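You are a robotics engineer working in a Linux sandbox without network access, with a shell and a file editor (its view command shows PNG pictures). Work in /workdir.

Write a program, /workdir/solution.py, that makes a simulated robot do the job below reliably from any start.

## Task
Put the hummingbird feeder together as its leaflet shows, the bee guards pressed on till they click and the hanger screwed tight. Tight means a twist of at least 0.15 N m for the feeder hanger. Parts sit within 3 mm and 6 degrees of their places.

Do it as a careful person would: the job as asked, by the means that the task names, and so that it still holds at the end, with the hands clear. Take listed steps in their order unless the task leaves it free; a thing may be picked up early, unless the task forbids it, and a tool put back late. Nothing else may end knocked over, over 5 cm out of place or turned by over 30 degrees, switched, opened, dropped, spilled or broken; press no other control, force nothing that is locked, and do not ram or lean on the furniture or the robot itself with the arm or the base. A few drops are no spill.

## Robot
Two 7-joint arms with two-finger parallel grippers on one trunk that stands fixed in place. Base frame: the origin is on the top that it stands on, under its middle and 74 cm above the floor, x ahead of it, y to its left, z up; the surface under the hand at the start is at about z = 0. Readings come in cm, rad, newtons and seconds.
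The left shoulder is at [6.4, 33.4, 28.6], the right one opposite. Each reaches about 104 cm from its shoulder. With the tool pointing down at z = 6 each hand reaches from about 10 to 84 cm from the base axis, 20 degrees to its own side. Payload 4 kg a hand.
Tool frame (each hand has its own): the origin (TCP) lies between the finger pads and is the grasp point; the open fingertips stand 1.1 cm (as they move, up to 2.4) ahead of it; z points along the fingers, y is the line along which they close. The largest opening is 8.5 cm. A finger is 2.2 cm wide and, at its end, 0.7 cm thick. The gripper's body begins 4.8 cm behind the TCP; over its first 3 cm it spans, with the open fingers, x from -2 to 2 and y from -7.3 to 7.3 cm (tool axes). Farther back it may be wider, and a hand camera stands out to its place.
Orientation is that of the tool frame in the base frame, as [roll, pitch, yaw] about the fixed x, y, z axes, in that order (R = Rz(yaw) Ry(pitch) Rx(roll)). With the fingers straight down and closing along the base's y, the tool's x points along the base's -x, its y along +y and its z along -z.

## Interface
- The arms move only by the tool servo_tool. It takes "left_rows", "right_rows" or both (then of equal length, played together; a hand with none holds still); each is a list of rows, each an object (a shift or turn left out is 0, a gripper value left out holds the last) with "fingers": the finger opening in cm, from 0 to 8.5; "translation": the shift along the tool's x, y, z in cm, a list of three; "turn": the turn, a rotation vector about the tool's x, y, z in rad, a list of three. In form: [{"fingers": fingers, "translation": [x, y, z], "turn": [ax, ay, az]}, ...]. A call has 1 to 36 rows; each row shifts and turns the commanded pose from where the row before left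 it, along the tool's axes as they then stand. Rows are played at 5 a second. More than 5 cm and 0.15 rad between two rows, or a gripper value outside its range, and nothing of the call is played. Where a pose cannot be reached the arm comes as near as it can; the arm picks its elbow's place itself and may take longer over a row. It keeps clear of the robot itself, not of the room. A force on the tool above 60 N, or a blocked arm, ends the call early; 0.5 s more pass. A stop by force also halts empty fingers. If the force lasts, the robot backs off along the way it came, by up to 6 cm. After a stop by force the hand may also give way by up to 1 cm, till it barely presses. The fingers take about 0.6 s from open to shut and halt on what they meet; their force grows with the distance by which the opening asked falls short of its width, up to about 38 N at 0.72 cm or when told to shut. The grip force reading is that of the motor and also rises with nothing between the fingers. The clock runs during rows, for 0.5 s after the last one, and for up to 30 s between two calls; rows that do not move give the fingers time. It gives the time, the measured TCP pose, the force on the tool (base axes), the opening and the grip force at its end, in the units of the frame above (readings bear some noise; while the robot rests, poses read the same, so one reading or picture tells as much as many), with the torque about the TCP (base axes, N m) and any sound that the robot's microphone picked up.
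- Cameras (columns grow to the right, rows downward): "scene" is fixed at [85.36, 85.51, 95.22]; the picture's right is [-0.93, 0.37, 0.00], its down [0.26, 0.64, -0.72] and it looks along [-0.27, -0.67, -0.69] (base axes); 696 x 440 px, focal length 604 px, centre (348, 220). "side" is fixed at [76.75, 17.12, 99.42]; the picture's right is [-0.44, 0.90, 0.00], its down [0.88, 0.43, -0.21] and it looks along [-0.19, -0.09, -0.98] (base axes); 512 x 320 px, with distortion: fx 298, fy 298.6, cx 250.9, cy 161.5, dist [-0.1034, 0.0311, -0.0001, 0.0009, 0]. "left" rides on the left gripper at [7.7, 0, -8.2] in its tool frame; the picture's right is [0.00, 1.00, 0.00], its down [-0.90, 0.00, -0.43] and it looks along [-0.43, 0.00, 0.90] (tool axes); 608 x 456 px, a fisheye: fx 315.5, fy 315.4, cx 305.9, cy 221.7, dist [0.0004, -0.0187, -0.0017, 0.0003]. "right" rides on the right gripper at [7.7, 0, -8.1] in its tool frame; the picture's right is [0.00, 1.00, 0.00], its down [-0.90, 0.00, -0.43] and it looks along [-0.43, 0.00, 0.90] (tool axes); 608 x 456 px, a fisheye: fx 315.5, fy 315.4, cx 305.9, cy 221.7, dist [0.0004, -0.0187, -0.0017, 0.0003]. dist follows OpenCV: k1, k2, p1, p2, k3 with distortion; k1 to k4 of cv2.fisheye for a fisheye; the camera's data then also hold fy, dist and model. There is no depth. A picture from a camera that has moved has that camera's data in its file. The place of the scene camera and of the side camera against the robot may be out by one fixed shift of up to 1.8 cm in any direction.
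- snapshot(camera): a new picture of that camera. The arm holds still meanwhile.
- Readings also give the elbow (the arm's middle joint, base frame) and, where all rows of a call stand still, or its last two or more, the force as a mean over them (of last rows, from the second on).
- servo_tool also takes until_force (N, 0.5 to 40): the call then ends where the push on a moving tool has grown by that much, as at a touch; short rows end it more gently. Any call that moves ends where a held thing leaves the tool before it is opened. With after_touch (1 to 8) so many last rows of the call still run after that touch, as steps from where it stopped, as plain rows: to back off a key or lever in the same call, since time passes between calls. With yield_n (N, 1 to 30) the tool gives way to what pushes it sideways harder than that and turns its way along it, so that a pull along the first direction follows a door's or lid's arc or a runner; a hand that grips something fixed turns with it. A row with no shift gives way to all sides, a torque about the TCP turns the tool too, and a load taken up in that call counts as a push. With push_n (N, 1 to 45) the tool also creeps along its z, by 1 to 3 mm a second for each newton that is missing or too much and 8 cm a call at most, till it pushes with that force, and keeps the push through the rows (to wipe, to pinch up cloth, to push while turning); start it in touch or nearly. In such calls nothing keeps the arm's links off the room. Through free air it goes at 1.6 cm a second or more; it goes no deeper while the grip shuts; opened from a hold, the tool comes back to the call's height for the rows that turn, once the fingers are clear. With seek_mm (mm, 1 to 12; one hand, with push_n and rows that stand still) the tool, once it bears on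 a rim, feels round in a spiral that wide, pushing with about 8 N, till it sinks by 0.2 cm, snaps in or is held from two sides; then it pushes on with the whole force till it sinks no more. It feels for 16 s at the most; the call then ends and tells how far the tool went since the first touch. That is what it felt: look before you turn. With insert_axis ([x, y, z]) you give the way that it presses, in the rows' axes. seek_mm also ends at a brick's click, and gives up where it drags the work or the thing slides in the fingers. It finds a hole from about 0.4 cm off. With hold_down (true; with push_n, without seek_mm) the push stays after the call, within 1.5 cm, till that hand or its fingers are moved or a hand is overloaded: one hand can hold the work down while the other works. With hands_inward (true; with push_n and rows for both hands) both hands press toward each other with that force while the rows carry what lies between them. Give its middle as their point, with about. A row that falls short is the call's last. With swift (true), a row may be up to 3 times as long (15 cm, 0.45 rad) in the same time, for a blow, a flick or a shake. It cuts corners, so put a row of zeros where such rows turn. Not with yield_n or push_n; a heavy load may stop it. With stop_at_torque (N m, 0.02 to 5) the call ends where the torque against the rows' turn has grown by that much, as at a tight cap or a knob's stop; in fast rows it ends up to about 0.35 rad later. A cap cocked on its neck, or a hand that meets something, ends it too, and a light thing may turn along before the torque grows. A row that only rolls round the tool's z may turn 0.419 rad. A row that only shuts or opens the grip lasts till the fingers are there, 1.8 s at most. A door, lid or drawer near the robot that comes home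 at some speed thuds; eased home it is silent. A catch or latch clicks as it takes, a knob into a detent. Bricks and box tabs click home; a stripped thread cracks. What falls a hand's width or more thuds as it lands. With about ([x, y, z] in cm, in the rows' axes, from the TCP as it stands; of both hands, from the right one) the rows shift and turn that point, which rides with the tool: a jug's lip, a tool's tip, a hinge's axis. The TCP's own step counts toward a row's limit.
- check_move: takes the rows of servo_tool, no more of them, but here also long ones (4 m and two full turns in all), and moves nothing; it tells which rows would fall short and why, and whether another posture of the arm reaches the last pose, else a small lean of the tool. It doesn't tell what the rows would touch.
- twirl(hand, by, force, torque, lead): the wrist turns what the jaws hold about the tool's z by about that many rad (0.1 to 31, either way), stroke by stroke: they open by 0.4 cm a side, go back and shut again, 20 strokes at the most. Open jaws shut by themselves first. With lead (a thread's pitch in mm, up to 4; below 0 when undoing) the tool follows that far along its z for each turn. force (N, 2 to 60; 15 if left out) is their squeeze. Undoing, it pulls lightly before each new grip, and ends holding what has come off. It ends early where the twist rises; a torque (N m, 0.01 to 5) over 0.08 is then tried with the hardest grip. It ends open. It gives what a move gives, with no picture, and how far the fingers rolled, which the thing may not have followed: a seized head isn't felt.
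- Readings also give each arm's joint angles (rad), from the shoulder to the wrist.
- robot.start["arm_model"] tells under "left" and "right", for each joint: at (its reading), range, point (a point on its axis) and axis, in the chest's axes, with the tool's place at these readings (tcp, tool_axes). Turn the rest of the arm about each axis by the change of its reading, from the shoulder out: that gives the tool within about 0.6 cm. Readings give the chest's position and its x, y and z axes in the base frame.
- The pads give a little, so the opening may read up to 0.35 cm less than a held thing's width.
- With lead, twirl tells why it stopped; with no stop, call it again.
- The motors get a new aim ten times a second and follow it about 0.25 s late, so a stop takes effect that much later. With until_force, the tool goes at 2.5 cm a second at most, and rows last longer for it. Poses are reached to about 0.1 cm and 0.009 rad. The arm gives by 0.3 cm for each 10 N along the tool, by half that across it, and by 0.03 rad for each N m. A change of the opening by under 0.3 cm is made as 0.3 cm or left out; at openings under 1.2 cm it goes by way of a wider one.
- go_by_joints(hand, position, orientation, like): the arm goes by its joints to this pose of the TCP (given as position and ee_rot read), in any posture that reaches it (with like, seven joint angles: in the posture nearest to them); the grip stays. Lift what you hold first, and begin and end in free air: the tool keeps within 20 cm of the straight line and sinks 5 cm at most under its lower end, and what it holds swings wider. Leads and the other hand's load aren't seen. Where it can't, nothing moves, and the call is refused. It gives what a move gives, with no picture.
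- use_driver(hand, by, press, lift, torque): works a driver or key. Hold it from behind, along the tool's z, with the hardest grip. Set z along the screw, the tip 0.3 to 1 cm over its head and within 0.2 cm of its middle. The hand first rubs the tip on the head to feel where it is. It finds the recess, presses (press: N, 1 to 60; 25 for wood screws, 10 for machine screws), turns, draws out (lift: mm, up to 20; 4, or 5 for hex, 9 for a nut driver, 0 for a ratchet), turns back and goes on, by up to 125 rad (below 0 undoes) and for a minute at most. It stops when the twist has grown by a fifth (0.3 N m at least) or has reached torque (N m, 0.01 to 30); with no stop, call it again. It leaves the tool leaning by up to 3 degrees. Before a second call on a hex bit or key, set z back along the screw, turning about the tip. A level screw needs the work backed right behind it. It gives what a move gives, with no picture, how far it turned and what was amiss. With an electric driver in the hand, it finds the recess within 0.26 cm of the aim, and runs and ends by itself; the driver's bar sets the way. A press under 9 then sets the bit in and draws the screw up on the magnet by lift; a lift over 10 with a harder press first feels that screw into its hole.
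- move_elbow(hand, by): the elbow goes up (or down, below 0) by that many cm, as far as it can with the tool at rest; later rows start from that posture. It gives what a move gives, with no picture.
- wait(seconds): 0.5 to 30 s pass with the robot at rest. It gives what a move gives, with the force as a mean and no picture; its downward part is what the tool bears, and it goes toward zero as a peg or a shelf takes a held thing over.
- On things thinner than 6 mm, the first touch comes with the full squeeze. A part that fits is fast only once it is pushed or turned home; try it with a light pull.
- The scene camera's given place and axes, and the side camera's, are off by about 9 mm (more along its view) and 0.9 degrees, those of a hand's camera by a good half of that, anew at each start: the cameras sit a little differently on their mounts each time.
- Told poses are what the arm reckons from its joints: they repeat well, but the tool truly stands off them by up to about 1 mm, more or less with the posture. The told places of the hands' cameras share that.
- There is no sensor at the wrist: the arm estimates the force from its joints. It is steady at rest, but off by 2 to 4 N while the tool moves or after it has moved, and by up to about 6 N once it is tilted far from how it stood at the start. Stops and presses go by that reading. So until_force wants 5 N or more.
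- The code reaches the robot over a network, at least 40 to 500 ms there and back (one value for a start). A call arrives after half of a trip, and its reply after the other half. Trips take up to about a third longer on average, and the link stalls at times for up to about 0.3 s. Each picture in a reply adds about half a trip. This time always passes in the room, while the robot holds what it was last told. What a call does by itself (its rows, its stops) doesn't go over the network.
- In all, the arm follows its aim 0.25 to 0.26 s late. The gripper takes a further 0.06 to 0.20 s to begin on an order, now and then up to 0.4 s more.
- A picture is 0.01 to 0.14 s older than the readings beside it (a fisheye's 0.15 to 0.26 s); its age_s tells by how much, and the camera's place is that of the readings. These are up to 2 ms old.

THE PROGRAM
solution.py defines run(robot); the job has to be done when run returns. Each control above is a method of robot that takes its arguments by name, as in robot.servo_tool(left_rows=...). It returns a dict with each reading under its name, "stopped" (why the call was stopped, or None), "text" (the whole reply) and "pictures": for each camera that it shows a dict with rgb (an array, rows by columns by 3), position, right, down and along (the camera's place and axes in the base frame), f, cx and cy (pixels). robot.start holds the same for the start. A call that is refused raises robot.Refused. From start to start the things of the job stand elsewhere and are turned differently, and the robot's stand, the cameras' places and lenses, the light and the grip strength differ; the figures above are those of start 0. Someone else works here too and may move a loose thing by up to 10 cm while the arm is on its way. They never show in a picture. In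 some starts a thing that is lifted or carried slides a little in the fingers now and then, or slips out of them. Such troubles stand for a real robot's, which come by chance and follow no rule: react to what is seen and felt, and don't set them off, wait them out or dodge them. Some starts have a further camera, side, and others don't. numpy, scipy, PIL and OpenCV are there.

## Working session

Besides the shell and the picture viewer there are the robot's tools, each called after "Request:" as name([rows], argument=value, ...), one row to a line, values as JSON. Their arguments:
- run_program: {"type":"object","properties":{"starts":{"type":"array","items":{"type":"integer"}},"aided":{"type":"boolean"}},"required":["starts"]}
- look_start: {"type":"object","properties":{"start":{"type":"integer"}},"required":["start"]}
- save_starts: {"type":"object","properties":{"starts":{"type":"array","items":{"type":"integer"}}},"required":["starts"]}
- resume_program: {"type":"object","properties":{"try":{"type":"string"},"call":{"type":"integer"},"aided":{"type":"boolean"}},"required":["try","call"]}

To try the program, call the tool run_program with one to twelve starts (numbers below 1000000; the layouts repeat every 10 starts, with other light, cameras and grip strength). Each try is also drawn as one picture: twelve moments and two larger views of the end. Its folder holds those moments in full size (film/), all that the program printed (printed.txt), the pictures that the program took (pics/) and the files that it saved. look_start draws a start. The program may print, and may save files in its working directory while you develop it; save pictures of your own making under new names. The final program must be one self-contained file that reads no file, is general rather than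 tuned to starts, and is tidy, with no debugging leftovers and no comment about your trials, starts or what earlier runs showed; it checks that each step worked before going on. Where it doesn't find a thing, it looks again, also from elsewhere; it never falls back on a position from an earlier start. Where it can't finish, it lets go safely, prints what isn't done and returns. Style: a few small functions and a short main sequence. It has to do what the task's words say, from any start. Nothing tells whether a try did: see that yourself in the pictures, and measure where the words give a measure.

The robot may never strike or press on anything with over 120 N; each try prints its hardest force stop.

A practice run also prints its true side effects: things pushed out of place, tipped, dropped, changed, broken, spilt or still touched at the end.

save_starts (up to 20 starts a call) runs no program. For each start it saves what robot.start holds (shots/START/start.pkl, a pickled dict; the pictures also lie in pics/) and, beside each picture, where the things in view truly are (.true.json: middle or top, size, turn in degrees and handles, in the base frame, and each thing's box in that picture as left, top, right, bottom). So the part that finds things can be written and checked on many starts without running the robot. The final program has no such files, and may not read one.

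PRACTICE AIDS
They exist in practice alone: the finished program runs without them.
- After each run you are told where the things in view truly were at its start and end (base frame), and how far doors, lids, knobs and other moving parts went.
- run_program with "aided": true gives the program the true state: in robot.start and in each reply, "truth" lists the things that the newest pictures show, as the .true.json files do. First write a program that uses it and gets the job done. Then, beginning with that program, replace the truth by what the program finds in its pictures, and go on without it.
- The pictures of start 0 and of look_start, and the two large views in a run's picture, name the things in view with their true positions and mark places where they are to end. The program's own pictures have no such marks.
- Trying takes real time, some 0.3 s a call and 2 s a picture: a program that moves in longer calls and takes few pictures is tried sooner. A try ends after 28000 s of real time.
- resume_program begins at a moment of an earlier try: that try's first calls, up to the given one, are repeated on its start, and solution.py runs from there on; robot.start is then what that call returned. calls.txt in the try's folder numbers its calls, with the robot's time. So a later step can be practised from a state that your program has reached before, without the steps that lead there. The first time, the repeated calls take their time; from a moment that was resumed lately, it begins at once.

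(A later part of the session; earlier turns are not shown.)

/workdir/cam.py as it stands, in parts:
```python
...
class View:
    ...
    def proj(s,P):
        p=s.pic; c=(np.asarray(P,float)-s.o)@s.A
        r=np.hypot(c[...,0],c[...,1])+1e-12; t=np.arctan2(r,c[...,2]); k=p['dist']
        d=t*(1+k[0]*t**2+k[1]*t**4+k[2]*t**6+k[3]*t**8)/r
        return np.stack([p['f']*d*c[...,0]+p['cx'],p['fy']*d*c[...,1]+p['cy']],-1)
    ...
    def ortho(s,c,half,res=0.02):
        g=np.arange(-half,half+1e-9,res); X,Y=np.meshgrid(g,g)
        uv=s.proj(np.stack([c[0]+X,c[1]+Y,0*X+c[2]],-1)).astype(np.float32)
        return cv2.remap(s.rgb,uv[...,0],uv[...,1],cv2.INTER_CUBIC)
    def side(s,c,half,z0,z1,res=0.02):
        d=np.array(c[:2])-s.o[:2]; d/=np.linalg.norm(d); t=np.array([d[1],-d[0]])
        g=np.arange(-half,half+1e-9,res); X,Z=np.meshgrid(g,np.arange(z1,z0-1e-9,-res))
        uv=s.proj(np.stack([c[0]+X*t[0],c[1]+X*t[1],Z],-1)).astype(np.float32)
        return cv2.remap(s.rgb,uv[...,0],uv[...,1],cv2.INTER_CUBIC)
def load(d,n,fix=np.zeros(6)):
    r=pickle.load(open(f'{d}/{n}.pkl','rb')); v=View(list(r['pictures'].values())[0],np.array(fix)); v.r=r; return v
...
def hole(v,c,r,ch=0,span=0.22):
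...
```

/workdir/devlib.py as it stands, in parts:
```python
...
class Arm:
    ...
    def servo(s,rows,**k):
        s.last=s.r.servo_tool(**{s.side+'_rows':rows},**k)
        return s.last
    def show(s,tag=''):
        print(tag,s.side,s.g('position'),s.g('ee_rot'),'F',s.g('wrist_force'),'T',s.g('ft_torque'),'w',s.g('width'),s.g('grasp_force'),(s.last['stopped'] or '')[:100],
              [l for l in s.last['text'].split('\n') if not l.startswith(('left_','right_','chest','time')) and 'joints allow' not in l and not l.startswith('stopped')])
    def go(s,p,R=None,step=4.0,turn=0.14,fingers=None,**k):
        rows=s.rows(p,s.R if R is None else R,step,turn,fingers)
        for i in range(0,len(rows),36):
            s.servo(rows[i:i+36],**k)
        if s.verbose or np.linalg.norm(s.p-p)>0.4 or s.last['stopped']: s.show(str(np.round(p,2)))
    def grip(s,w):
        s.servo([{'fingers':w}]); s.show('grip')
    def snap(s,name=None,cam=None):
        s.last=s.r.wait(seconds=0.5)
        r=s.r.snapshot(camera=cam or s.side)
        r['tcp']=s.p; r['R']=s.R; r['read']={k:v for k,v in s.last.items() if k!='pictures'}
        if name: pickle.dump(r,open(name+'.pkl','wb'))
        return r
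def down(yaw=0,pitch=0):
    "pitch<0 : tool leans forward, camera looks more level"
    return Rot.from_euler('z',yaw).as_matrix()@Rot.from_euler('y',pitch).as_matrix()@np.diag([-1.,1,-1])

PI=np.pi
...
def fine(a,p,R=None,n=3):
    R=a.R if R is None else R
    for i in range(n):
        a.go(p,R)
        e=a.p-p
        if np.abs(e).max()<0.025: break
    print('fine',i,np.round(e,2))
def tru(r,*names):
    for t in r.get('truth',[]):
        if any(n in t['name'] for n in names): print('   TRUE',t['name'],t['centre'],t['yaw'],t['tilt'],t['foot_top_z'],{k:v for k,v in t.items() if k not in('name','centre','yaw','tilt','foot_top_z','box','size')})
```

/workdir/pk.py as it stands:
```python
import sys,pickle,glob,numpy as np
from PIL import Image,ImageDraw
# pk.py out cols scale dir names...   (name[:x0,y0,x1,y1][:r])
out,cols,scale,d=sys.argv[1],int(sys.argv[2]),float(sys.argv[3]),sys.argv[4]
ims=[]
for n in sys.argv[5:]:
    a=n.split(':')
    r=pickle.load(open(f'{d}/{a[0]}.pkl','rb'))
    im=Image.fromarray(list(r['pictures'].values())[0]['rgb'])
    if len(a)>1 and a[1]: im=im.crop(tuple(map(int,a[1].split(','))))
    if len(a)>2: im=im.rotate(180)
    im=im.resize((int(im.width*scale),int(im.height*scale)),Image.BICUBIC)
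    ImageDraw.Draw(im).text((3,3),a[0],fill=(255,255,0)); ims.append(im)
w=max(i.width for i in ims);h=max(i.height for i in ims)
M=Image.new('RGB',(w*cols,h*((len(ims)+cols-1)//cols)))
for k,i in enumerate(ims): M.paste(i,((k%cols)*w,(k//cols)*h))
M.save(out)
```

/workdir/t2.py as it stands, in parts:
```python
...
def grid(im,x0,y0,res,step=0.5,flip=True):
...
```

```bash
cd /workdir; cat > t3.py <<'EOF'
from cam import *
from t2 import grid
from PIL import Image
np.set_printoptions(precision=3,suppress=True,linewidth=150)
D='runs/007_start5'; fL=np.load('runs/005_start5/fixL.npy')
def yc(vs,p,z0,z1,half,fn):
    def f(x):
        out=[]
        for v in vs:
            im=v.side([x[0],x[1]],half,z0,z1,0.04).astype(float); w=fn(im).sum(0)
            out.append((w*np.linspace(-half,half,len(w))).sum()/w.sum())
        return out
    o=least_squares(f,p,diff_step=1e-3); print(o.x,o.fun); return o.x
Y=lambda im:np.clip((im[...,1]-im[...,2])/(im.sum(-1)+1)-0.03,0,0.08)
G=lambda im:np.clip((im[...,1]-im[...,0])/(im.sum(-1)+1)-0.06,0,0.08)
M=Image.new('RGB',(1900,1300))
vs=[load(D,f'G{k}',fL) for k in range(3)]; g=yc(vs,[40,9.5],0.2,1.2,1.2,Y)
M.paste(grid(vs[2].side(g,1.2,-0.6,2,0.006),-1.2,2,0.006),(0,0))
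vs=[load(D,f'M{k}',fL) for k in range(3)]; m=yc(vs,[48.4,25.8],0.2,1.2,3,G)
M.paste(grid(vs[2].side(m,3,-1.5,3.5,0.011),-3,3.5,0.011),(400,0))
M.paste(grid(vs[0].ortho([*m,1.7],3,0.011),-3,3,0.011),(0,460))
for z in [0.3,0.4,0.5,0.6]:
    print('moat hole',z,[np.r_[c[:2]-m,r,e] for c,r,e in [hole(v,[*m,z],0.35,1) for v in vs[:2]]])
vs=[load(D,f'H{k}',fL) for k in range(4)]; h=yc(vs[:3],[40.7,30.4],0.2,2,2,Y)
M.paste(grid(vs[3].side(h,2,-1,11,0.011),-2,11,0.011),(1500,0))
vs=[load(D,f'F{k}',fL) for k in range(3)]; f=[56.071,9.764]
M.paste(grid(vs[2].side(f,2.2,-1,2.5,0.009),-2.2,2.5,0.009),(980,0))
M.paste(grid(vs[0].ortho([*f,1.05],2.2,0.008),-2.2,2.2,0.008),(560,460))
v=load(D,'A1',fL)
M.paste(Image.fromarray(v.ortho([47.85,-4.2,5.8],6,0.032)),(1120,460))
M.save('v/a.png')
EOF
python3 t3.py
```

```text
[39.959  9.56 ] [-0. -0.  0.]
[48.455 25.762] [-0.002 -0.     0.002]
moat hole 0.3 [array([-0.07 , -0.039,  0.358,  0.026]), array([0.017, 0.057, 0.362, 0.011])]
moat hole 0.4 [array([-0.013, -0.036,  0.355,  0.026]), array([ 0.019, -0.   ,  0.359,  0.011])]
moat hole 0.5 [array([ 0.044, -0.033,  0.353,  0.026]), array([ 0.023, -0.059,  0.358,  0.012])]
moat hole 0.6 [array([ 0.101, -0.029,  0.351,  0.026]), array([ 0.025, -0.115,  0.355,  0.011])]
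[40.804 30.404] [ 0.025  0.002 -0.025]
```

View /workdir/v/a.png

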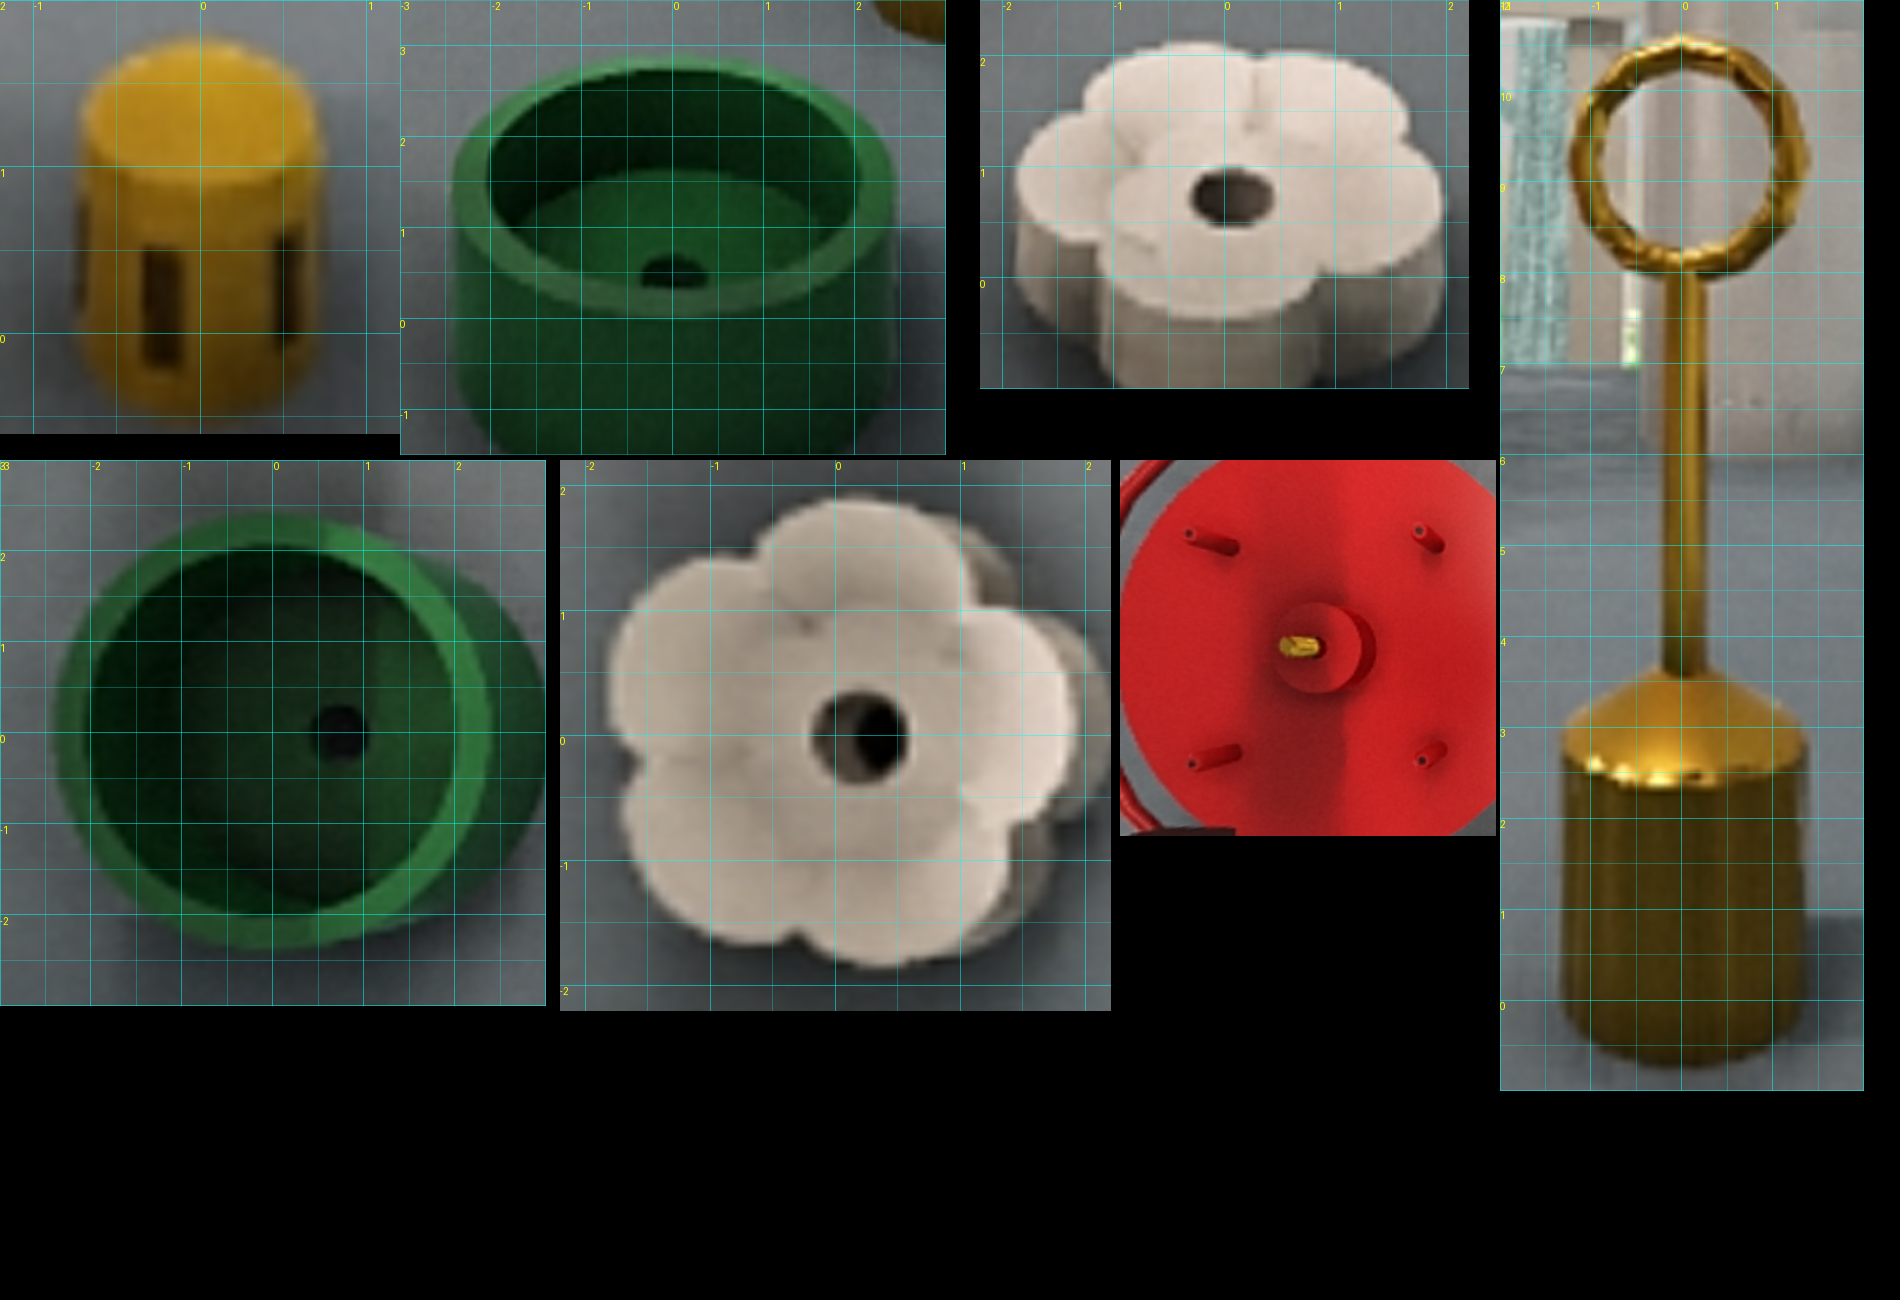

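```bash
cd /workdir; cat > t4.py <<'EOF'
from cam import *
from PIL import Image
np.set_printoptions(precision=3,suppress=True,linewidth=150)
def dot(v,p,half=0.6,res=0.02):
    im=v.ortho(p,half,res).astype(float); red=im[...,0]-(im[...,1]+im[...,2])/2
    s=ndi.gaussian_filter(red,0.16/res)-ndi.gaussian_filter(red,0.07/res)
    i,j=np.unravel_index(np.argmax(s),s.shape)
    return np.array([p[0]-half+j*res,p[1]-half+i*res,p[2]]),s.max()
def tri(vs,pts):
    A=np.zeros((3,3));b=np.zeros(3)
    for v,p in zip(vs,pts):
        d=(p-v.o)/np.linalg.norm(p-v.o); M=np.eye(3)-np.outer(d,d); A+=M; b+=M@v.o
    return np.linalg.solve(A,b)
fL=np.load('runs/005_start5/fixL.npy')
vs=[load('runs/007_start5',f'A{k}',fL) for k in range(4)]
P=[]
for k in range(4):
    a=np.radians(45+90*k); p=np.array([47.85+5.3*np.cos(a),-4.2+5.3*np.sin(a),5.8])
    d=[dot(v,p) for v in vs]; P.append(tri(vs,[x[0] for x in d])); print(P[-1],np.array([np.r_[x[0][:2]-P[-1][:2],x[1]] for x in d]).ravel())
P=np.array(P); c=P.mean(0); print(c,np.linalg.norm(P-c,axis=1))
# flowers yaw
v=load('runs/005_start5','Lf0',fL)
for f in [[56.071,9.764],[58.526,21.282],[46.035,10.607],[45.894,17.684]]:
    a=np.arange(90)*2*np.pi/90; rr=np.linspace(1.55,1.9,8)
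    uv=v.proj(np.stack([f[0]+rr[:,None]*np.cos(a),f[1]+rr[:,None]*np.sin(a),np.full((8,90),1.05)],-1))
    I=ndi.map_coordinates(v.rgb.mean(-1),[uv[...,1],uv[...,0]],order=1).mean(0)
    z=(I*np.exp(5j*a)).mean(); print(f,np.degrees(np.angle(z))/5%72,abs(z))
EOF
python3 t4.py
```

```text
[51.523 -0.575  5.782] [ 0.014  0.003 26.5   -0.026 -0.017 46.178 -0.026  0.023 43.198  0.034 -0.017 31.128]
[44.159 -0.471  5.792] [ 0.023 -0.002 21.315 -0.017 -0.022 30.499 -0.017  0.018 37.205  0.023 -0.002 27.475]
[44.054 -7.836  5.765] [ 0.049  0.028 18.849 -0.011 -0.032 30.533 -0.011  0.048 30.667  0.029 -0.012 42.032]
[51.429 -7.937  5.774] [ 0.028  0.009 25.322 -0.032 -0.011 47.333 -0.032  0.049 29.843  0.028 -0.011 46.567]
[47.791 -4.205  5.778] [5.206 5.209 5.211 5.212]
[56.071, 9.764] 64.51931529376361 20.286977707698043
[58.526, 21.282] 21.6537638033696 20.10982426752177
[46.035, 10.607] 37.50659107359108 18.071600199615695
[45.894, 17.684] 35.92181998804214 17.007317041785484
```

```bash
cd /workdir; cat devlib.py > solution.py; cat >> solution.py <<'EOF'
Z=np.array([0,0,1.])
def tn(r,name,p):
    t=min([t for t in r['truth'] if name in t['name']],key=lambda t:np.hypot(*(np.array(t['centre'])-p)[:2]))
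    print('   TRUE',t['name'],t['centre'],t['yaw'],t['tilt'],t['foot_top_z'])
def run(robot):
    L,R=Arm(robot,'left'),Arm(robot,'right')
    posts=np.array([[51.523,-0.575,0],[44.159,-0.471,0],[44.054,-7.836,0],[51.429,-7.937,0]])
    fl=[([56.071,9.764,0],10.5),([58.526,21.282,0],21.65+72*3-270+72-72),([46.035,10.607,0],37.5+216-270),([45.894,17.684,0],35.9+216-270)]
    for k,((f,d),offs) in enumerate(zip(fl,[[0],[0.12,0],[0.2,0],[0.3,0]])):
        f=np.array(f); Rg=down(PI+np.radians(d)); g=f+0.07*Rg[:,1]
        L.go(g+14*Z,Rg,fingers=4.8); L.go(g+4*Z,Rg); L.go(g+2.55*Z,Rg,step=0.7); L.grip(0)
        L.snap(f'fh{k}')
        L.go(g+10*Z,Rg); Rp=down(PI-0.014)
        for off in offs:
            p=posts[k]+0.07*Rp[:,1]+[off,0,0]
            L.go(p+10*Z,Rp); L.snap(f'fa{k}'); fine(L,p+8.7*Z,Rp,2); L.show('above')
            L.go(p+6.0*Z,Rp,step=0.25,until_force=6); L.show('off %.2f'%off)
            r=L.snap(f'fi{k}'); tn(r,'flower',p); tru(r,'cover')
            if L.p[2]<7: break
            L.go(L.p+1.5*Z)
        L.grip(4.4); L.go(L.p+6*Z); r=L.snap(f'fd{k}'); tn(r,'flower',p)
EOF
```

```text
(no output)
```

Request:
resume_program(try="runs/007_start5", call=107, aided=true)

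```text
start 5: the program ran to its end; ended at 232 s after 77 calls; force stops 0; side effects: none; picture: runs/008_start5/film.png
truly, at the start (base frame, cm): nectar basin middle [47.9, -4.2, 3.4], turned 61.0 degrees; feeder cover middle [45.6, -31.2, 1.5], turned 119.0 degrees; feeder flower middle [56.2, 10.0, 0.5], turned 83.0 degrees; feeder flower middle [58.6, 21.5, 0.5], turned 112.0 degrees; feeder flower middle [46.2, 10.8, 0.5], turned 128.0 degrees; feeder flower middle [46.0, 17.9, 0.5], turned 127.0 degrees; ant moat middle [48.5, 26.0, 0.9], turned 113.0 degrees; bee guard middle [40.1, 9.7, 0.8], turned 105.0 degrees; bee guard middle [37.8, 21.5, 0.8], turned 109.0 degrees; bee guard middle [33.5, 5.6, 0.8], turned 68.0 degrees; bee guard middle [32.4, 11.5, 0.8], turned 106.0 degrees; feeder hanger middle [40.8, 30.6, 5.3], turned 74.0 degrees; feeder leaflet middle [17.7, -0.8, 13.3], turned 96.0 degrees
truly, at the end (base frame, cm): nectar basin middle [48.0, -4.1, 3.4], turned 61.0 degrees; feeder cover middle [48.1, -4.2, 4.3], turned 90.0 degrees; feeder flower middle [51.7, -0.5, 4.5], turned 67.0 degrees; feeder flower middle [44.5, -0.5, 4.5], turned 144.0 degrees; feeder flower middle [44.5, -7.9, 4.5], turned 144.0 degrees; feeder flower middle [51.8, -7.8, 4.5], turned 143.0 degrees; ant moat middle [48.5, 26.0, 0.9], turned 113.0 degrees; bee guard middle [40.1, 9.7, 0.8], turned 105.0 degrees; bee guard middle [37.8, 21.5, 0.8], turned 109.0 degrees; bee guard middle [33.5, 5.6, 0.8], turned 68.0 degrees; bee guard middle [32.4, 11.5, 0.8], turned 106.0 degrees; feeder hanger middle [40.8, 30.6, 5.3], turned 74.0 degrees; pulp cup middle [32.0, -56.2, 3.5], turned 90.0 degrees; feeder leaflet middle [17.7, -0.8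, 13.3], turned 96.0 degrees; juicer auger middle [15.5, -55.8, 3.5], turned 90.0 degrees; juice cup middle [34.5, -66.8, 3.5], turned 90.0 degrees
 much as was asked; the commanded  []
off 0.12 left [44.29, -0.55, 6.54] [3.141, -0.002, -0.016] F [-0.3, 1.0, 0.5] T [0.03, -0.04, 0.14] w 3.39 38.5 stopped in row 11 (left hand): the force on the tool changed by as much as was asked; the commanded  []
   TRUE feeder flower [44.4, -0.4, 4.5] 143.0 0 [4.0, 5.1]
   TRUE feeder cover [48.0, -4.1, 4.3] 89.0 0 [2.8, 5.8] {}
grip left [44.28, -0.57, 6.53] [3.141, -0.002, -0.016] F [-0.2, 0.8, -0.2] T [0.02, -0.03, 0.14] w 4.44 0.1  []
   TRUE feeder flower [44.4, -0.4, 4.5] 143.0 0 [4.0, 5.1]
grip left [45.97, 10.55, 2.61] [3.137, 0.002, -0.293] F [0.4, 0.5, 0.6] T [0.01, 0.13, 0.04] w 3.45 39.0  []
fine 1 [-0.01 -0.01  0.02]
above left [44.24, -7.92, 8.72] [-3.14, 0.002, -0.016] F [0.0, 1.3, -1.1] T [-0.08, 0.04, 0.01] w 3.45 38.9  []
[44.25 -7.91  6.  ] left [44.24, -7.94, 6.49] [-3.141, -0.005, -0.007] F [0.5, 0.6, 0.8] T [-0.01, 0.15, 0.13] w 3.45 38.9 stopped in row 11 (left hand): the force on the tool changed by as much as was asked; the commanded  []
off 0.20 left [44.24, -7.94, 6.49] [-3.141, -0.005, -0.007] F [0.5, 0.6, 0.8] T [-0.01, 0.15, 0.13] w 3.45 38.9 stopped in row 11 (left hand): the force on the tool changed by as much as was asked; the commanded  []
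   TRUE feeder flower [44.4, -7.8, 4.5] 144.0 0 [4.0, 5.1]
   TRUE feeder cover [48.1, -4.1, 4.3] 91.0 0 [2.8, 5.8] {}
grip left [44.25, -7.94, 6.49] [-3.141, -0.005, -0.007] F [0.4, 0.7, 0.4] T [-0.02, 0.16, 0.13] w 4.44 0.0  []
   TRUE feeder flower [44.4, -7.8, 4.5] 144.0 0 [4.0, 5.1]
grip left [45.92, 17.64, 2.63] [3.137, -0.004, -0.311] F [0.2, 1.5, -0.4] T [-0.13, -0.02, -0.02] w 3.39 39.1  []
fine 1 [ 0.05 -0.03  0.  ]
above left [51.78, -8.04, 8.7] [-3.14, 0.0, -0.014] F [-0.3, 1.2, 0.1] T [-0.08, -0.06, 0.06] w 3.39 38.6  []
[51.73 -8.01  6.  ] left [51.78, -8.0, 6.61] [-3.141, 0.0, -0.016] F [-1.0, 1.2, 0.8] T [0.01, -0.07, 0.19] w 3.39 38.6 stopped in row 11 (left hand): the force on the tool changed by as much as was asked; the commanded  []
off 0.30 left [51.78, -8.0, 6.61] [-3.141, 0.0, -0.016] F [-1.0, 1.2, 0.8] T [0.01, -0.07, 0.19] w 3.39 38.6 stopped in row 11 (left hand): the force on the tool changed by as much as was asked; the commanded  []
   TRUE feeder flower [51.9, -7.9, 4.5] 143.0 0 [4.0, 5.1]
   TRUE feeder cover [48.1, -4.2, 4.3] 90.0 0 [2.8, 5.8] {}
grip left [51.75, -7.98, 6.6] [-3.141, 0.0, -0.016] F [-1.0, 1.3, -0.3] T [-0.07, -0.09, 0.14] w 4.44 0.1  []
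   TRUE feeder flower [51.8, -7.8, 4.5] 143.0 0 [4.0, 5.1]
```

```bash
cd /workdir; D=runs/008_start5; head -12 $D/printed.txt | cut -c1-150; python3 pk.py v/a.png 4 1.2 $D fh0:130,60,480,380 fa0:130,60,480,380 fi0:130,60,480,380 fd0:130,60,480,380 fa1:130,60,480,380 fa2:130,60,480,380 fa3:130,60,480,380 fd3:130,60,480,380
cat devlib.py > solution.py; cat >> solution.py <<'EOF'
Z=np.array([0,0,1.])
def tn(r,name,p):
    t=min([t for t in r['truth'] if name in t['name']],key=lambda t:np.hypot(*(np.array(t['centre'])-p)[:2]))
    print('   TRUE',t['name'],t['centre'],t['yaw'],t['tilt'],t['foot_top_z'])
def run(robot):
    L,R=Arm(robot,'left'),Arm(robot,'right')
    posts=np.array([[51.523,-0.575,0],[44.159,-0.471,0],[44.054,-7.836,0],[51.429,-7.937,0]])
    posts=np.array([47.791,-4.205,0])+[0.15,-0.1,0]+5.2*np.array([[np.cos(a),np.sin(a),0] for a in np.radians([45,135,225,315])])
    gs=[[39.959,9.56,0],[37.68,21.3,0],[33.38,5.45,0],[32.28,11.35,0]]
    for k,(g,offs) in enumerate(zip(gs,[[0],[0.12,0]])):
        g=np.array(g); Rg=down(PI)
        L.go(L.p+4*Z,Rg,fingers=2.6)
        L.go(g+14*Z,Rg); L.go(g+4.5*Z,Rg); L.go(g+3.0*Z,Rg,step=0.7); L.snap(f'gp{k}'); L.grip(0)
        L.snap(f'gh{k}')
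        L.go(g+10*Z,Rg); Rp=Rg
        for off in offs:
            p=posts[k]+[off,0,0]
            L.go(p+10.5*Z,Rp); L.snap(f'ga{k}'); fine(L,p+9.2*Z,Rp,2); L.show('above')
            L.go(p+7.0*Z,Rp,step=0.2,until_force=6); L.show('off %.2f'%off)
            r=L.snap(f'gi{k}'); tn(r,'guard',p); tru(r,'cover')
            if L.p[2]<8.5: break
            L.go(L.p+1.5*Z)
        for f in [10,20,30]:
            L.servo([{}]*6,push_n=f); L.show('push %d'%f); print(L.last['text'].split('\n')[-2:], [k for k in L.last if not k.startswith(('left','right'))])
        r=L.snap(f'gq{k}'); tn(r,'guard',p); tru(r,'cover')
        L.grip(2.4); L.go(L.p+6*Z); r=L.snap(f'gd{k}'); tn(r,'guard',p)
EOF
```

```text
grip left [56.05, 9.74, 2.64] [3.138, -0.002, 0.185] F [-0.6, 0.8, 0.3] T [0.04, 0.0, 0.06] w 3.39 39.2  []
fine 1 [ 0.04  0.   -0.1 ]
above left [51.56, -0.64, 8.6] [3.136, 0.003, -0.014] F [-0.5, -0.1, -0.9] T [0.07, -0.05, 0.11] w 3.39 39.1  []
[51.52 -0.64  6.  ] left [51.6, -0.63, 8.24] [3.136, 0.003, -0.014] F [0.0, 0.2, -0.6] T [0.03, 0.01, 0.04] w 3.39 38.3 stopped in row 4 (left hand): 
off 0.00 left [51.6, -0.63, 8.24] [3.136, 0.003, -0.014] F [0.0, 0.2, -0.6] T [0.03, 0.01, 0.04] w 3.39 38.3 stopped in row 4 (left hand): the force o
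   TRUE feeder flower [51.8, -0.5, 6.2] 71.0 0 [5.6, 6.7]
   TRUE feeder cover [48.0, -4.1, 4.3] 89.0 0 [2.8, 5.8] {}
grip left [51.57, -0.65, 9.74] [3.136, 0.003, -0.014] F [-1.5, 0.8, -0.2] T [-0.03, -0.16, -0.02] w 4.44 0.0  []
   TRUE feeder flower [51.7, -0.4, 4.5] 67.0 0 [4.0, 5.1]
grip left [58.48, 21.25, 2.55] [-3.14, 0.001, -0.564] F [-0.2, 0.9, -0.6] T [0.06, -0.03, 0.13] w 3.39 38.5  []
fine 1 [-0.03  0.04 -0.09]
above left [44.25, -0.5, 8.61] [3.141, 0.002, -0.018] F [-0.3, 1.2, 0.3] T [-0.09, 0.0, -0.01] w 3.39 38.6  []
```

View /workdir/v/a.png

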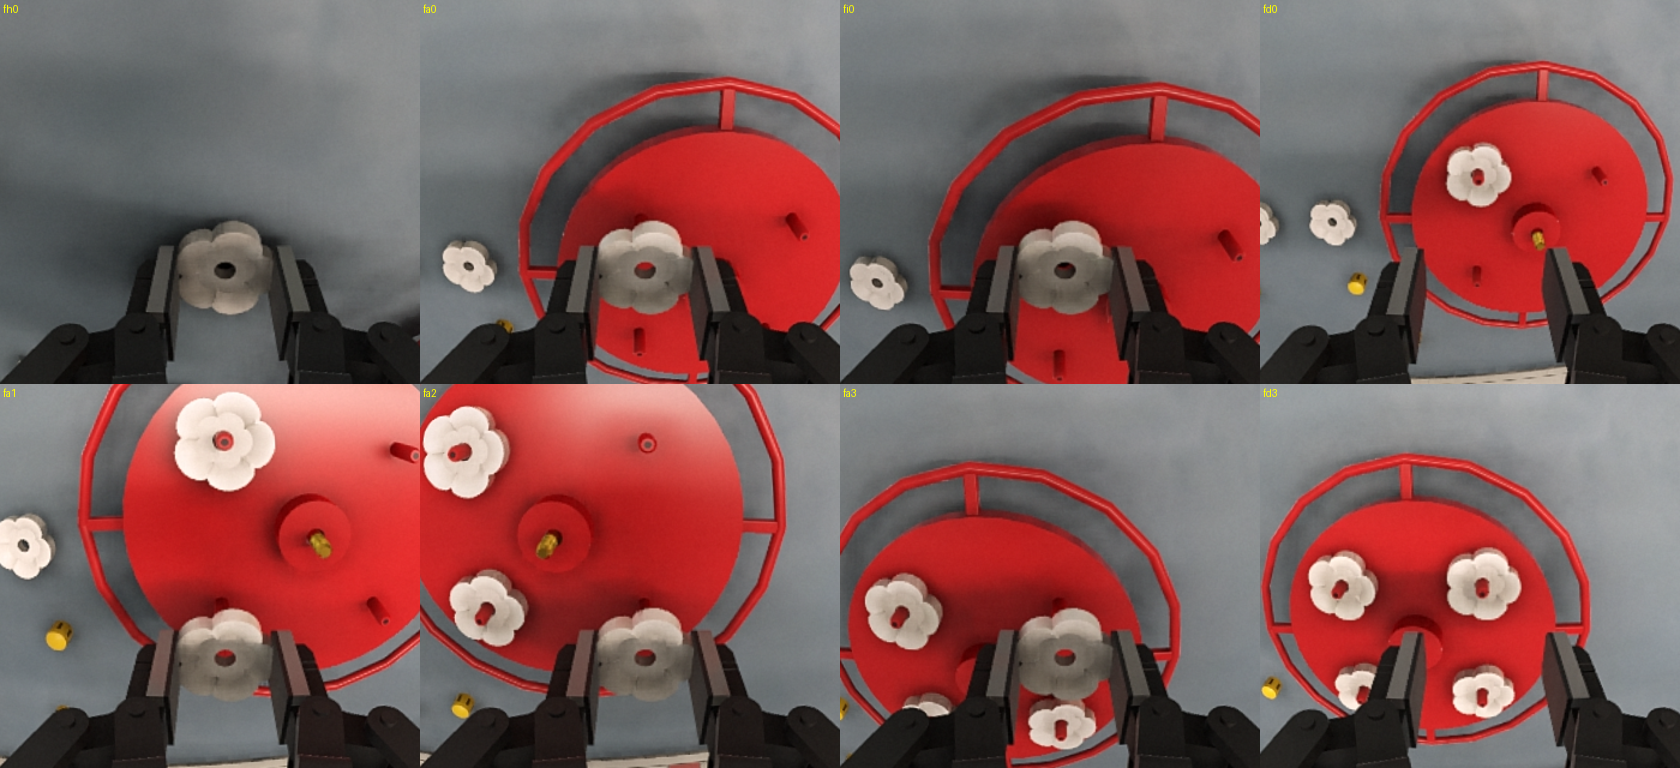

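Request:
resume_program(try="runs/008_start5", call=184, aided=true)

```text
start 5: the program ran to its end; ended at 300 s after 63 calls; force stops 0; side effects: none; picture: runs/009_start5/film.png
truly, at the start (base frame, cm): nectar basin middle [47.9, -4.2, 3.4], turned 61.0 degrees; feeder cover middle [45.6, -31.2, 1.5], turned 119.0 degrees; feeder flower middle [56.2, 10.0, 0.5], turned 83.0 degrees; feeder flower middle [58.6, 21.5, 0.5], turned 112.0 degrees; feeder flower middle [46.2, 10.8, 0.5], turned 128.0 degrees; feeder flower middle [46.0, 17.9, 0.5], turned 127.0 degrees; ant moat middle [48.5, 26.0, 0.9], turned 113.0 degrees; bee guard middle [40.1, 9.7, 0.8], turned 105.0 degrees; bee guard middle [37.8, 21.5, 0.8], turned 109.0 degrees; bee guard middle [33.5, 5.6, 0.8], turned 68.0 degrees; bee guard middle [32.4, 11.5, 0.8], turned 106.0 degrees; feeder hanger middle [40.8, 30.6, 5.3], turned 74.0 degrees; feeder leaflet middle [17.7, -0.8, 13.3], turned 96.0 degrees
truly, at the end (base frame, cm): nectar basin middle [48.1, -4.2, 3.4], turned 61.0 degrees; feeder cover middle [48.2, -4.2, 4.3], turned 90.0 degrees; feeder flower middle [51.8, -0.5, 4.5], turned 67.0 degrees; feeder flower middle [44.6, -0.6, 4.5], turned 144.0 degrees; feeder flower middle [44.5, -7.9, 4.5], turned 143.0 degrees; feeder flower middle [51.8, -7.9, 4.5], turned 143.0 degrees; ant moat middle [48.5, 26.0, 0.9], turned 113.0 degrees; bee guard middle [51.9, -0.6, 5.5], turned 111.0 degrees; bee guard middle [44.5, -0.5, 5.5], turned 111.0 degrees; bee guard middle [33.5, 5.6, 0.8], turned 68.0 degrees; bee guard middle [32.4, 11.5, 0.8], turned 106.0 degrees; feeder hanger middle [40.8, 30.6, 5.3], turned 74.0 degrees; feeder leaflet middle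 [17.7, -0.8, 13.3], turned 96.0 degrees; pulp cup middle [32.0, -56.2, 3.5], turned 90.0 degrees; juicer auger middle [15.5, -55.8, 3.5], turned 90.0 degrees; juice cup middle [34.5, -66.8, 3.5], turned 90.0 degrees
, 1.1, -0.3] T [0.01, 0.13, 0.14] w 1.39 38.7 stopped in row 5 (left hand): the force on the tool changed by as much as was asked; the commanded p []
off 0.12 left [44.37, -0.64, 8.7] [-3.138, 0.005, 0.005] F [0.5, 1.1, -0.3] T [0.01, 0.13, 0.14] w 1.39 38.7 stopped in row 5 (left hand): the force on the tool changed by as much as was asked; the commanded p []
   TRUE bee guard [44.7, -0.5, 6.4] 109.0 0 [5.7, 7.2]
   TRUE feeder cover [48.2, -4.2, 4.3] 90.0 0 [2.8, 5.8] {}
fine 1 [-0.01 -0.03  0.03]
above left [44.25, -0.66, 9.23] [-3.136, -0.002, -0.002] F [0.4, -0.4, 1.5] T [0.03, -0.05, 0.01] w 1.39 38.9  []
[44.26 -0.63  7.  ] left [44.25, -0.65, 7.89] [3.14, 0.002, 0.007] F [-0.5, 0.6, 1.1] T [0.06, -0.06, 0.17] w 1.39 38.9 stopped in row 10 (left hand): the force on the tool changed by as much as was asked; the commanded  []
off 0.00 left [44.25, -0.65, 7.89] [3.14, 0.002, 0.007] F [-0.5, 0.6, 1.1] T [0.06, -0.06, 0.17] w 1.39 38.9 stopped in row 10 (left hand): the force on the tool changed by as much as was asked; the commanded  []
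   TRUE bee guard [44.5, -0.5, 5.6] 109.0 0 [4.9, 6.4]
   TRUE feeder cover [48.1, -4.2, 4.3] 90.0 0 [2.8, 5.8] {}
push 10 left [44.26, -0.66, 7.88] [3.138, 0.0, 0.007] F [-3.0, 2.7, 10.0] T [0.11, -0.01, 0.17] w 1.39 38.5  []
['chest position: [0.01, 0.0, 28.58]', 'chest axes: [[1.0, 0.0, 0.0001], [0.0, 1.0, 0.0], [-0.0001, 0.0, 1.0]]'] ['stopped', 'text', 'time_s', 'chest position', 'chest axes', 'truth', 'pictures']
push 20 left [44.26, -0.67, 7.86] [3.138, 0.0, 0.007] F [-5.6, 5.2, 19.3] T [0.16, 0.03, 0.17] w 1.39 39.0  []
['chest position: [-0.0, 0.0, 28.58]', 'chest axes: [[1.0, 0.0, 0.0003], [0.0, 1.0, 0.0], [-0.0003, 0.0, 1.0]]'] ['stopped', 'text', 'time_s', 'chest position', 'chest axes', 'truth', 'pictures']
push 30 left [44.33, -0.65, 7.47] [3.138, -0.004, 0.007] F [-6.7, 6.9, 29.0] T [0.26, 0.06, 0.04] w 1.39 38.6  ['heard: snap']
['chest axes: [[1.0, 0.0, 0.0004], [0.0, 1.0, 0.0], [-0.0004, 0.0, 1.0]]', 'heard: snap'] ['stopped', 'text', 'time_s', 'chest position', 'chest axes', 'heard', 'truth', 'pictures']
   TRUE bee guard [44.6, -0.5, 5.5] 111.0 1 [4.7, 6.3]
   TRUE feeder cover [48.2, -4.2, 4.3] 90.0 0 [2.8, 5.8] {}
grip left [44.33, -0.65, 7.45] [3.138, -0.004, 0.007] F [-0.1, -0.1, 0.3] T [0.15, -0.02, 0.19] w 2.35 0.1  []
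[44.33 -0.65 13.45] left [44.26, -0.73, 11.94] [3.138, -0.005, 0.007] F [0.1, 0.7, -0.1] T [0.06, 0.06, 0.0] w 2.35 0.1  []
   TRUE bee guard [44.5, -0.5, 5.5] 111.0 0 [4.7, 6.2]
```

```bash
cd /workdir; D=runs/009_start5; grep -v '^\[.chest' $D/printed.txt | head -24 | cut -c1-170; tail -32 $D/calls.txt | tr '\n' ';'; python3 pk.py v/a.png 4 1.8 $D gp0:190,160,420,380 gh0:190,160,420,380 ga0:190,160,420,380 gi0:190,160,420,380 gq0:190,160,420,380 gd0:190,130,420,350 ga1:190,160,420,380 gd1:190,130,420,350
```

```text
grip left [39.93, 9.57, 3.06] [3.14, -0.004, 0.0] F [0.8, 0.7, -0.3] T [-0.04, 0.1, 0.19] w 1.39 38.5  []
fine 1 [ 0.   -0.02  0.01]
above left [51.62, -0.65, 9.21] [-3.14, 0.0, 0.0] F [0.3, -0.2, -0.1] T [0.13, 0.17, 0.15] w 1.39 38.4  []
[51.62 -0.63  7.  ] left [51.63, -0.66, 7.91] [-3.14, 0.0, 0.0] F [-0.5, 1.5, 1.3] T [-0.05, -0.08, 0.17] w 1.39 38.6 stopped in row 9 (left hand): the force on the tool 
off 0.00 left [51.63, -0.66, 7.91] [-3.14, 0.0, 0.0] F [-0.5, 1.5, 1.3] T [-0.05, -0.08, 0.17] w 1.39 38.6 stopped in row 9 (left hand): the force on the tool changed by 
   TRUE bee guard [51.8, -0.5, 5.6] 105.0 0 [4.9, 6.4]
   TRUE feeder cover [48.1, -4.2, 4.3] 90.0 0 [2.8, 5.8] {}
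push 10 left [51.68, -0.67, 7.89] [-3.141, -0.003, 0.0] F [-1.6, 2.8, 8.8] T [-0.02, -0.06, 0.21] w 1.39 38.7  []
push 20 left [51.66, -0.69, 7.78] [-3.141, -0.003, 0.0] F [-5.2, 5.8, 19.4] T [-0.05, 0.09, 0.12] w 1.39 38.9  ['heard: snap']
push 30 left [51.77, -0.69, 7.47] [3.14, -0.007, 0.0] F [-7.1, 7.6, 29.7] T [0.06, 0.21, 0.09] w 1.39 39.0  []
   TRUE bee guard [51.9, -0.5, 5.5] 111.0 1 [4.7, 6.2]
   TRUE feeder cover [48.2, -4.2, 4.3] 90.0 0 [2.8, 5.8] {}
grip left [51.77, -0.7, 7.46] [3.138, -0.007, 0.0] F [0.3, 0.7, 0.7] T [-0.03, -0.06, 0.09] w 2.35 0.0  []
[51.77 -0.7  13.46] left [51.65, -0.6, 11.66] [3.142, 0.0, 0.0] F [0.0, 0.0, -0.8] T [0.1, -0.03, -0.01] w 2.35 0.0  []
   TRUE bee guard [51.9, -0.5, 5.5] 111.0 0 [4.7, 6.2]
grip left [37.63, 21.34, 3.06] [3.14, 0.0, -0.005] F [1.0, 0.3, -0.7] T [0.04, 0.08, 0.13] w 1.39 39.0  []
fine 1 [-0.01 -0.05 -0.03]
above left [44.37, -0.68, 9.17] [-3.14, -0.004, 0.005] F [0.6, 0.7, -0.1] T [0.07, 0.17, 0.09] w 1.39 38.5  []
[44.38 -0.63  7.  ] left [44.37, -0.64, 8.7] [-3.138, 0.005, 0.005] F [0.5, 1.1, -0.3] T [0.01, 0.13, 0.14] w 1.39 38.7 stopped in row 5 (left hand): the force on the too
off 0.12 left [44.37, -0.64, 8.7] [-3.138, 0.005, 0.005] F [0.5, 1.1, -0.3] T [0.01, 0.13, 0.14] w 1.39 38.7 stopped in row 5 (left hand): the force on the tool changed b
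   TRUE bee guard [44.7, -0.5, 6.4] 109.0 0 [5.7, 7.2]
   TRUE feeder cover [48.2, -4.2, 4.3] 90.0 0 [2.8, 5.8] {}
fine 1 [-0.01 -0.03  0.03]
above left [44.25, -0.66, 9.23] [-3.136, -0.002, -0.002] F [0.4, -0.4, 1.5] T [0.03, -0.05, 0.01] w 1.39 38.9  []
216 267.3 s wait;217 267.4 s snapshot;218 268.5 s servo_tool;219 269.6 s wait;220 269.7 s snapshot;221 270.9 s servo_tool;222 273.6 s servo_tool;223 274.7 s wait;224 274.8 s snapshot;225 276.5 s servo_tool;226 277.3 s servo_tool;227 278.9 s servo_tool;228 280.0 s wait;229 280.1 s snapshot;230 281.0 s servo_tool;231 282.0 s servo_tool;232 283.1 s wait;233 283.2 s snapshot;234 284.1 s servo_tool;235 284.9 s servo_tool;236 287.6 s servo_tool;237 288.7 s wait;238 288.8 s snapshot;239 290.7 s servo_tool;240 292.5 s servo_tool;241 294.3 s servo_tool;242 295.5 s wait;243 295.6 s snapshot;244 297.3 s servo_tool;245 298.5 s servo_tool;246 299.6 s wait;247 299.7 s snapshot;
```

View /workdir/v/a.png

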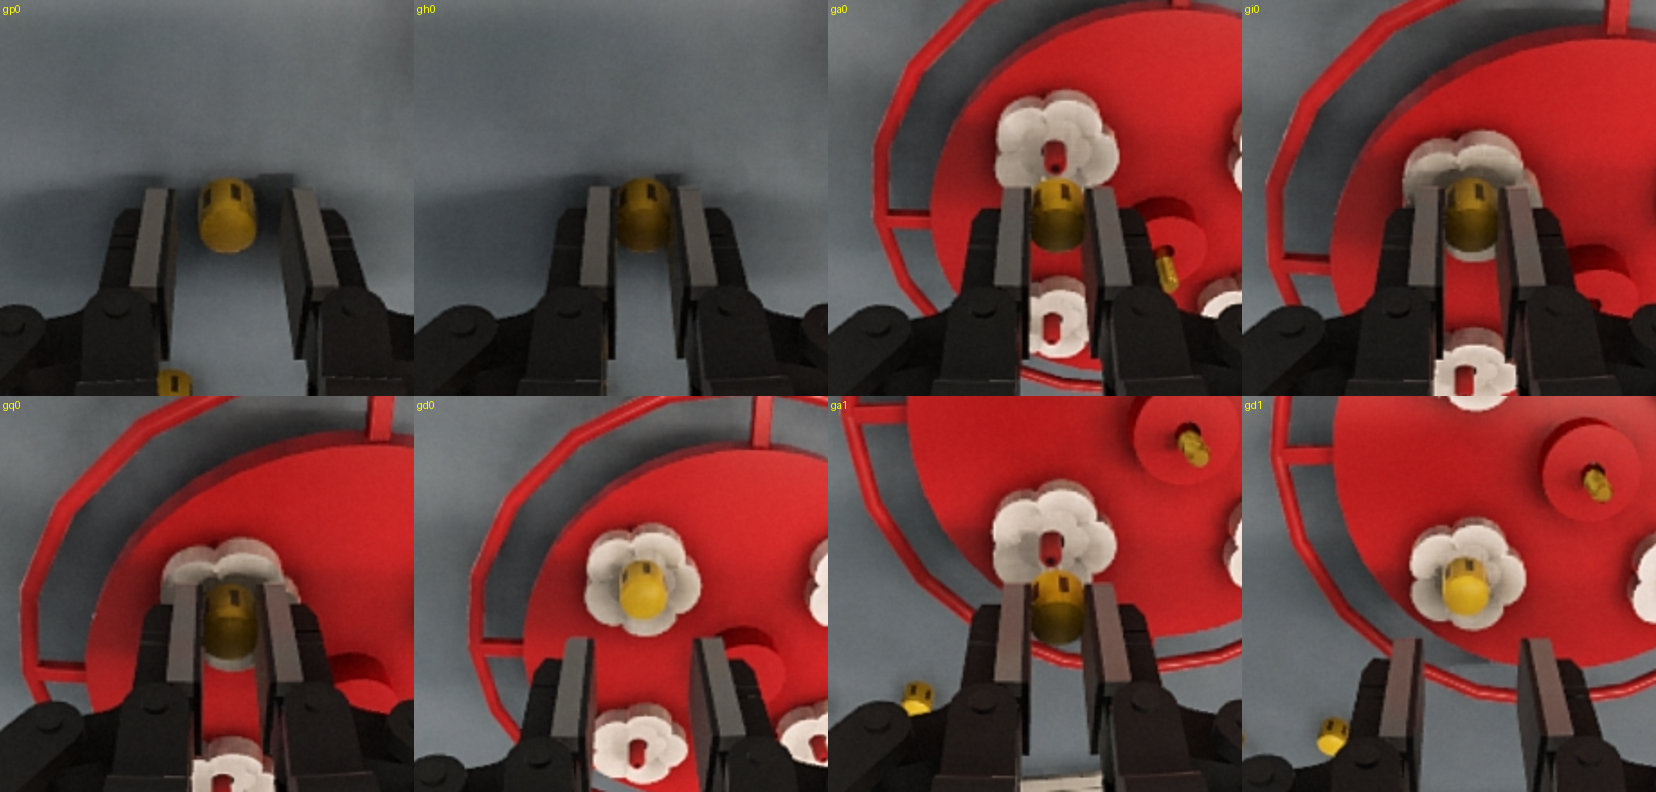

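```bash
cd /workdir; cat >> devlib.py <<'EOF'
Z=np.array([0,0,1.])
def tn(r,name,p):
    t=min([t for t in r['truth'] if name in t['name']],key=lambda t:np.hypot(*(np.array(t['centre'])-p)[:2]))
    print('   TRUE',t['name'],t['centre'],t['yaw'],t['tilt'],t['foot_top_z'])
EOF
cat devlib.py > solution.py; cat >> solution.py <<'EOF'
def run(robot):
    L,R=Arm(robot,'left'),Arm(robot,'right')
    c=np.array([47.791,-4.205,0])+[0.15,-0.1,0]
    posts=c+5.2*np.array([[np.cos(a),np.sin(a),0] for a in np.radians([225,315])])
    gs=[[33.38,5.45,0],[32.28,11.35,0]]
    Rg=down(PI)
    for k,g in enumerate(gs):
        g=np.array(g)
        L.go(L.p+2*Z,Rg,fingers=2.6)
        L.go(g+14*Z,Rg); L.go(g+4.5*Z,Rg); L.go(g+3.0*Z,Rg,step=0.7); L.grip(0)
        L.go(g+10*Z,Rg); p=posts[k]
        L.go(p+10.5*Z,Rg); fine(L,p+9.2*Z,Rg,2)
        L.go(p+7.0*Z,Rg,step=0.2,until_force=6)
        if L.p[2]>8.3:
            L.servo([{}]*6,push_n=8,seek_mm=3); L.show('seek')
        L.grip(2.4); L.go(p+9.8*Z,Rg); L.grip(0); 
        r=L.snap(f'gi{k}'); tn(r,'guard',p)
        for f in [12,35]:
            L.go(p+7.3*Z,Rg,step=0.15,until_force=f); print(L.last.get('heard'))
        r=L.snap(f'gq{k}'); tn(r,'guard',p); tru(r,'cover')
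        L.go(p+12*Z); L.show()
    m=np.array([48.455,25.762,0])
    L.go(m+14*Z,Rg,fingers=6.2); L.go(m+5*Z,Rg); L.go(m+2.7*Z,Rg,step=0.7); L.grip(0); L.snap('mh')
    L.go(m+11*Z); L.go(c+11*Z,Rg); L.snap('ma'); fine(L,c+10*Z,Rg,2)
    L.go(c+7.3*Z,Rg,step=0.2,until_force=6); r=L.snap('mi'); tru(r,'moat','cover')
    L.grip(5.8); L.go(c+14*Z,Rg); r=L.snap('md'); tru(r,'moat','cover')
    h=np.array([40.804,30.404,0]); Rh=down(PI+np.radians(74))
    L.go(c+20*Z,Rg); L.go(h+20*Z,Rh,fingers=2.5); L.snap('hp0'); L.go(h+14*Z,Rh); L.snap('hp1'); fine(L,h+13.5*Z,Rh,2); L.go(h+10.4*Z,Rh,step=0.7); L.snap('hp2'); L.grip(0); tru(L.snap('hh'),'hanger')
    L.go(h+19*Z,Rh); L.go(c+19*Z,Rg); tru(L.snap('ha'),'hanger'); fine(L,c+17.7*Z,Rg,2)
    L.go(c+15*Z,Rg,step=0.2,until_force=6); r=L.snap('hi'); tru(r,'hanger','cover'); print(L.last['text'])
EOF
```

```text
(no output)
```

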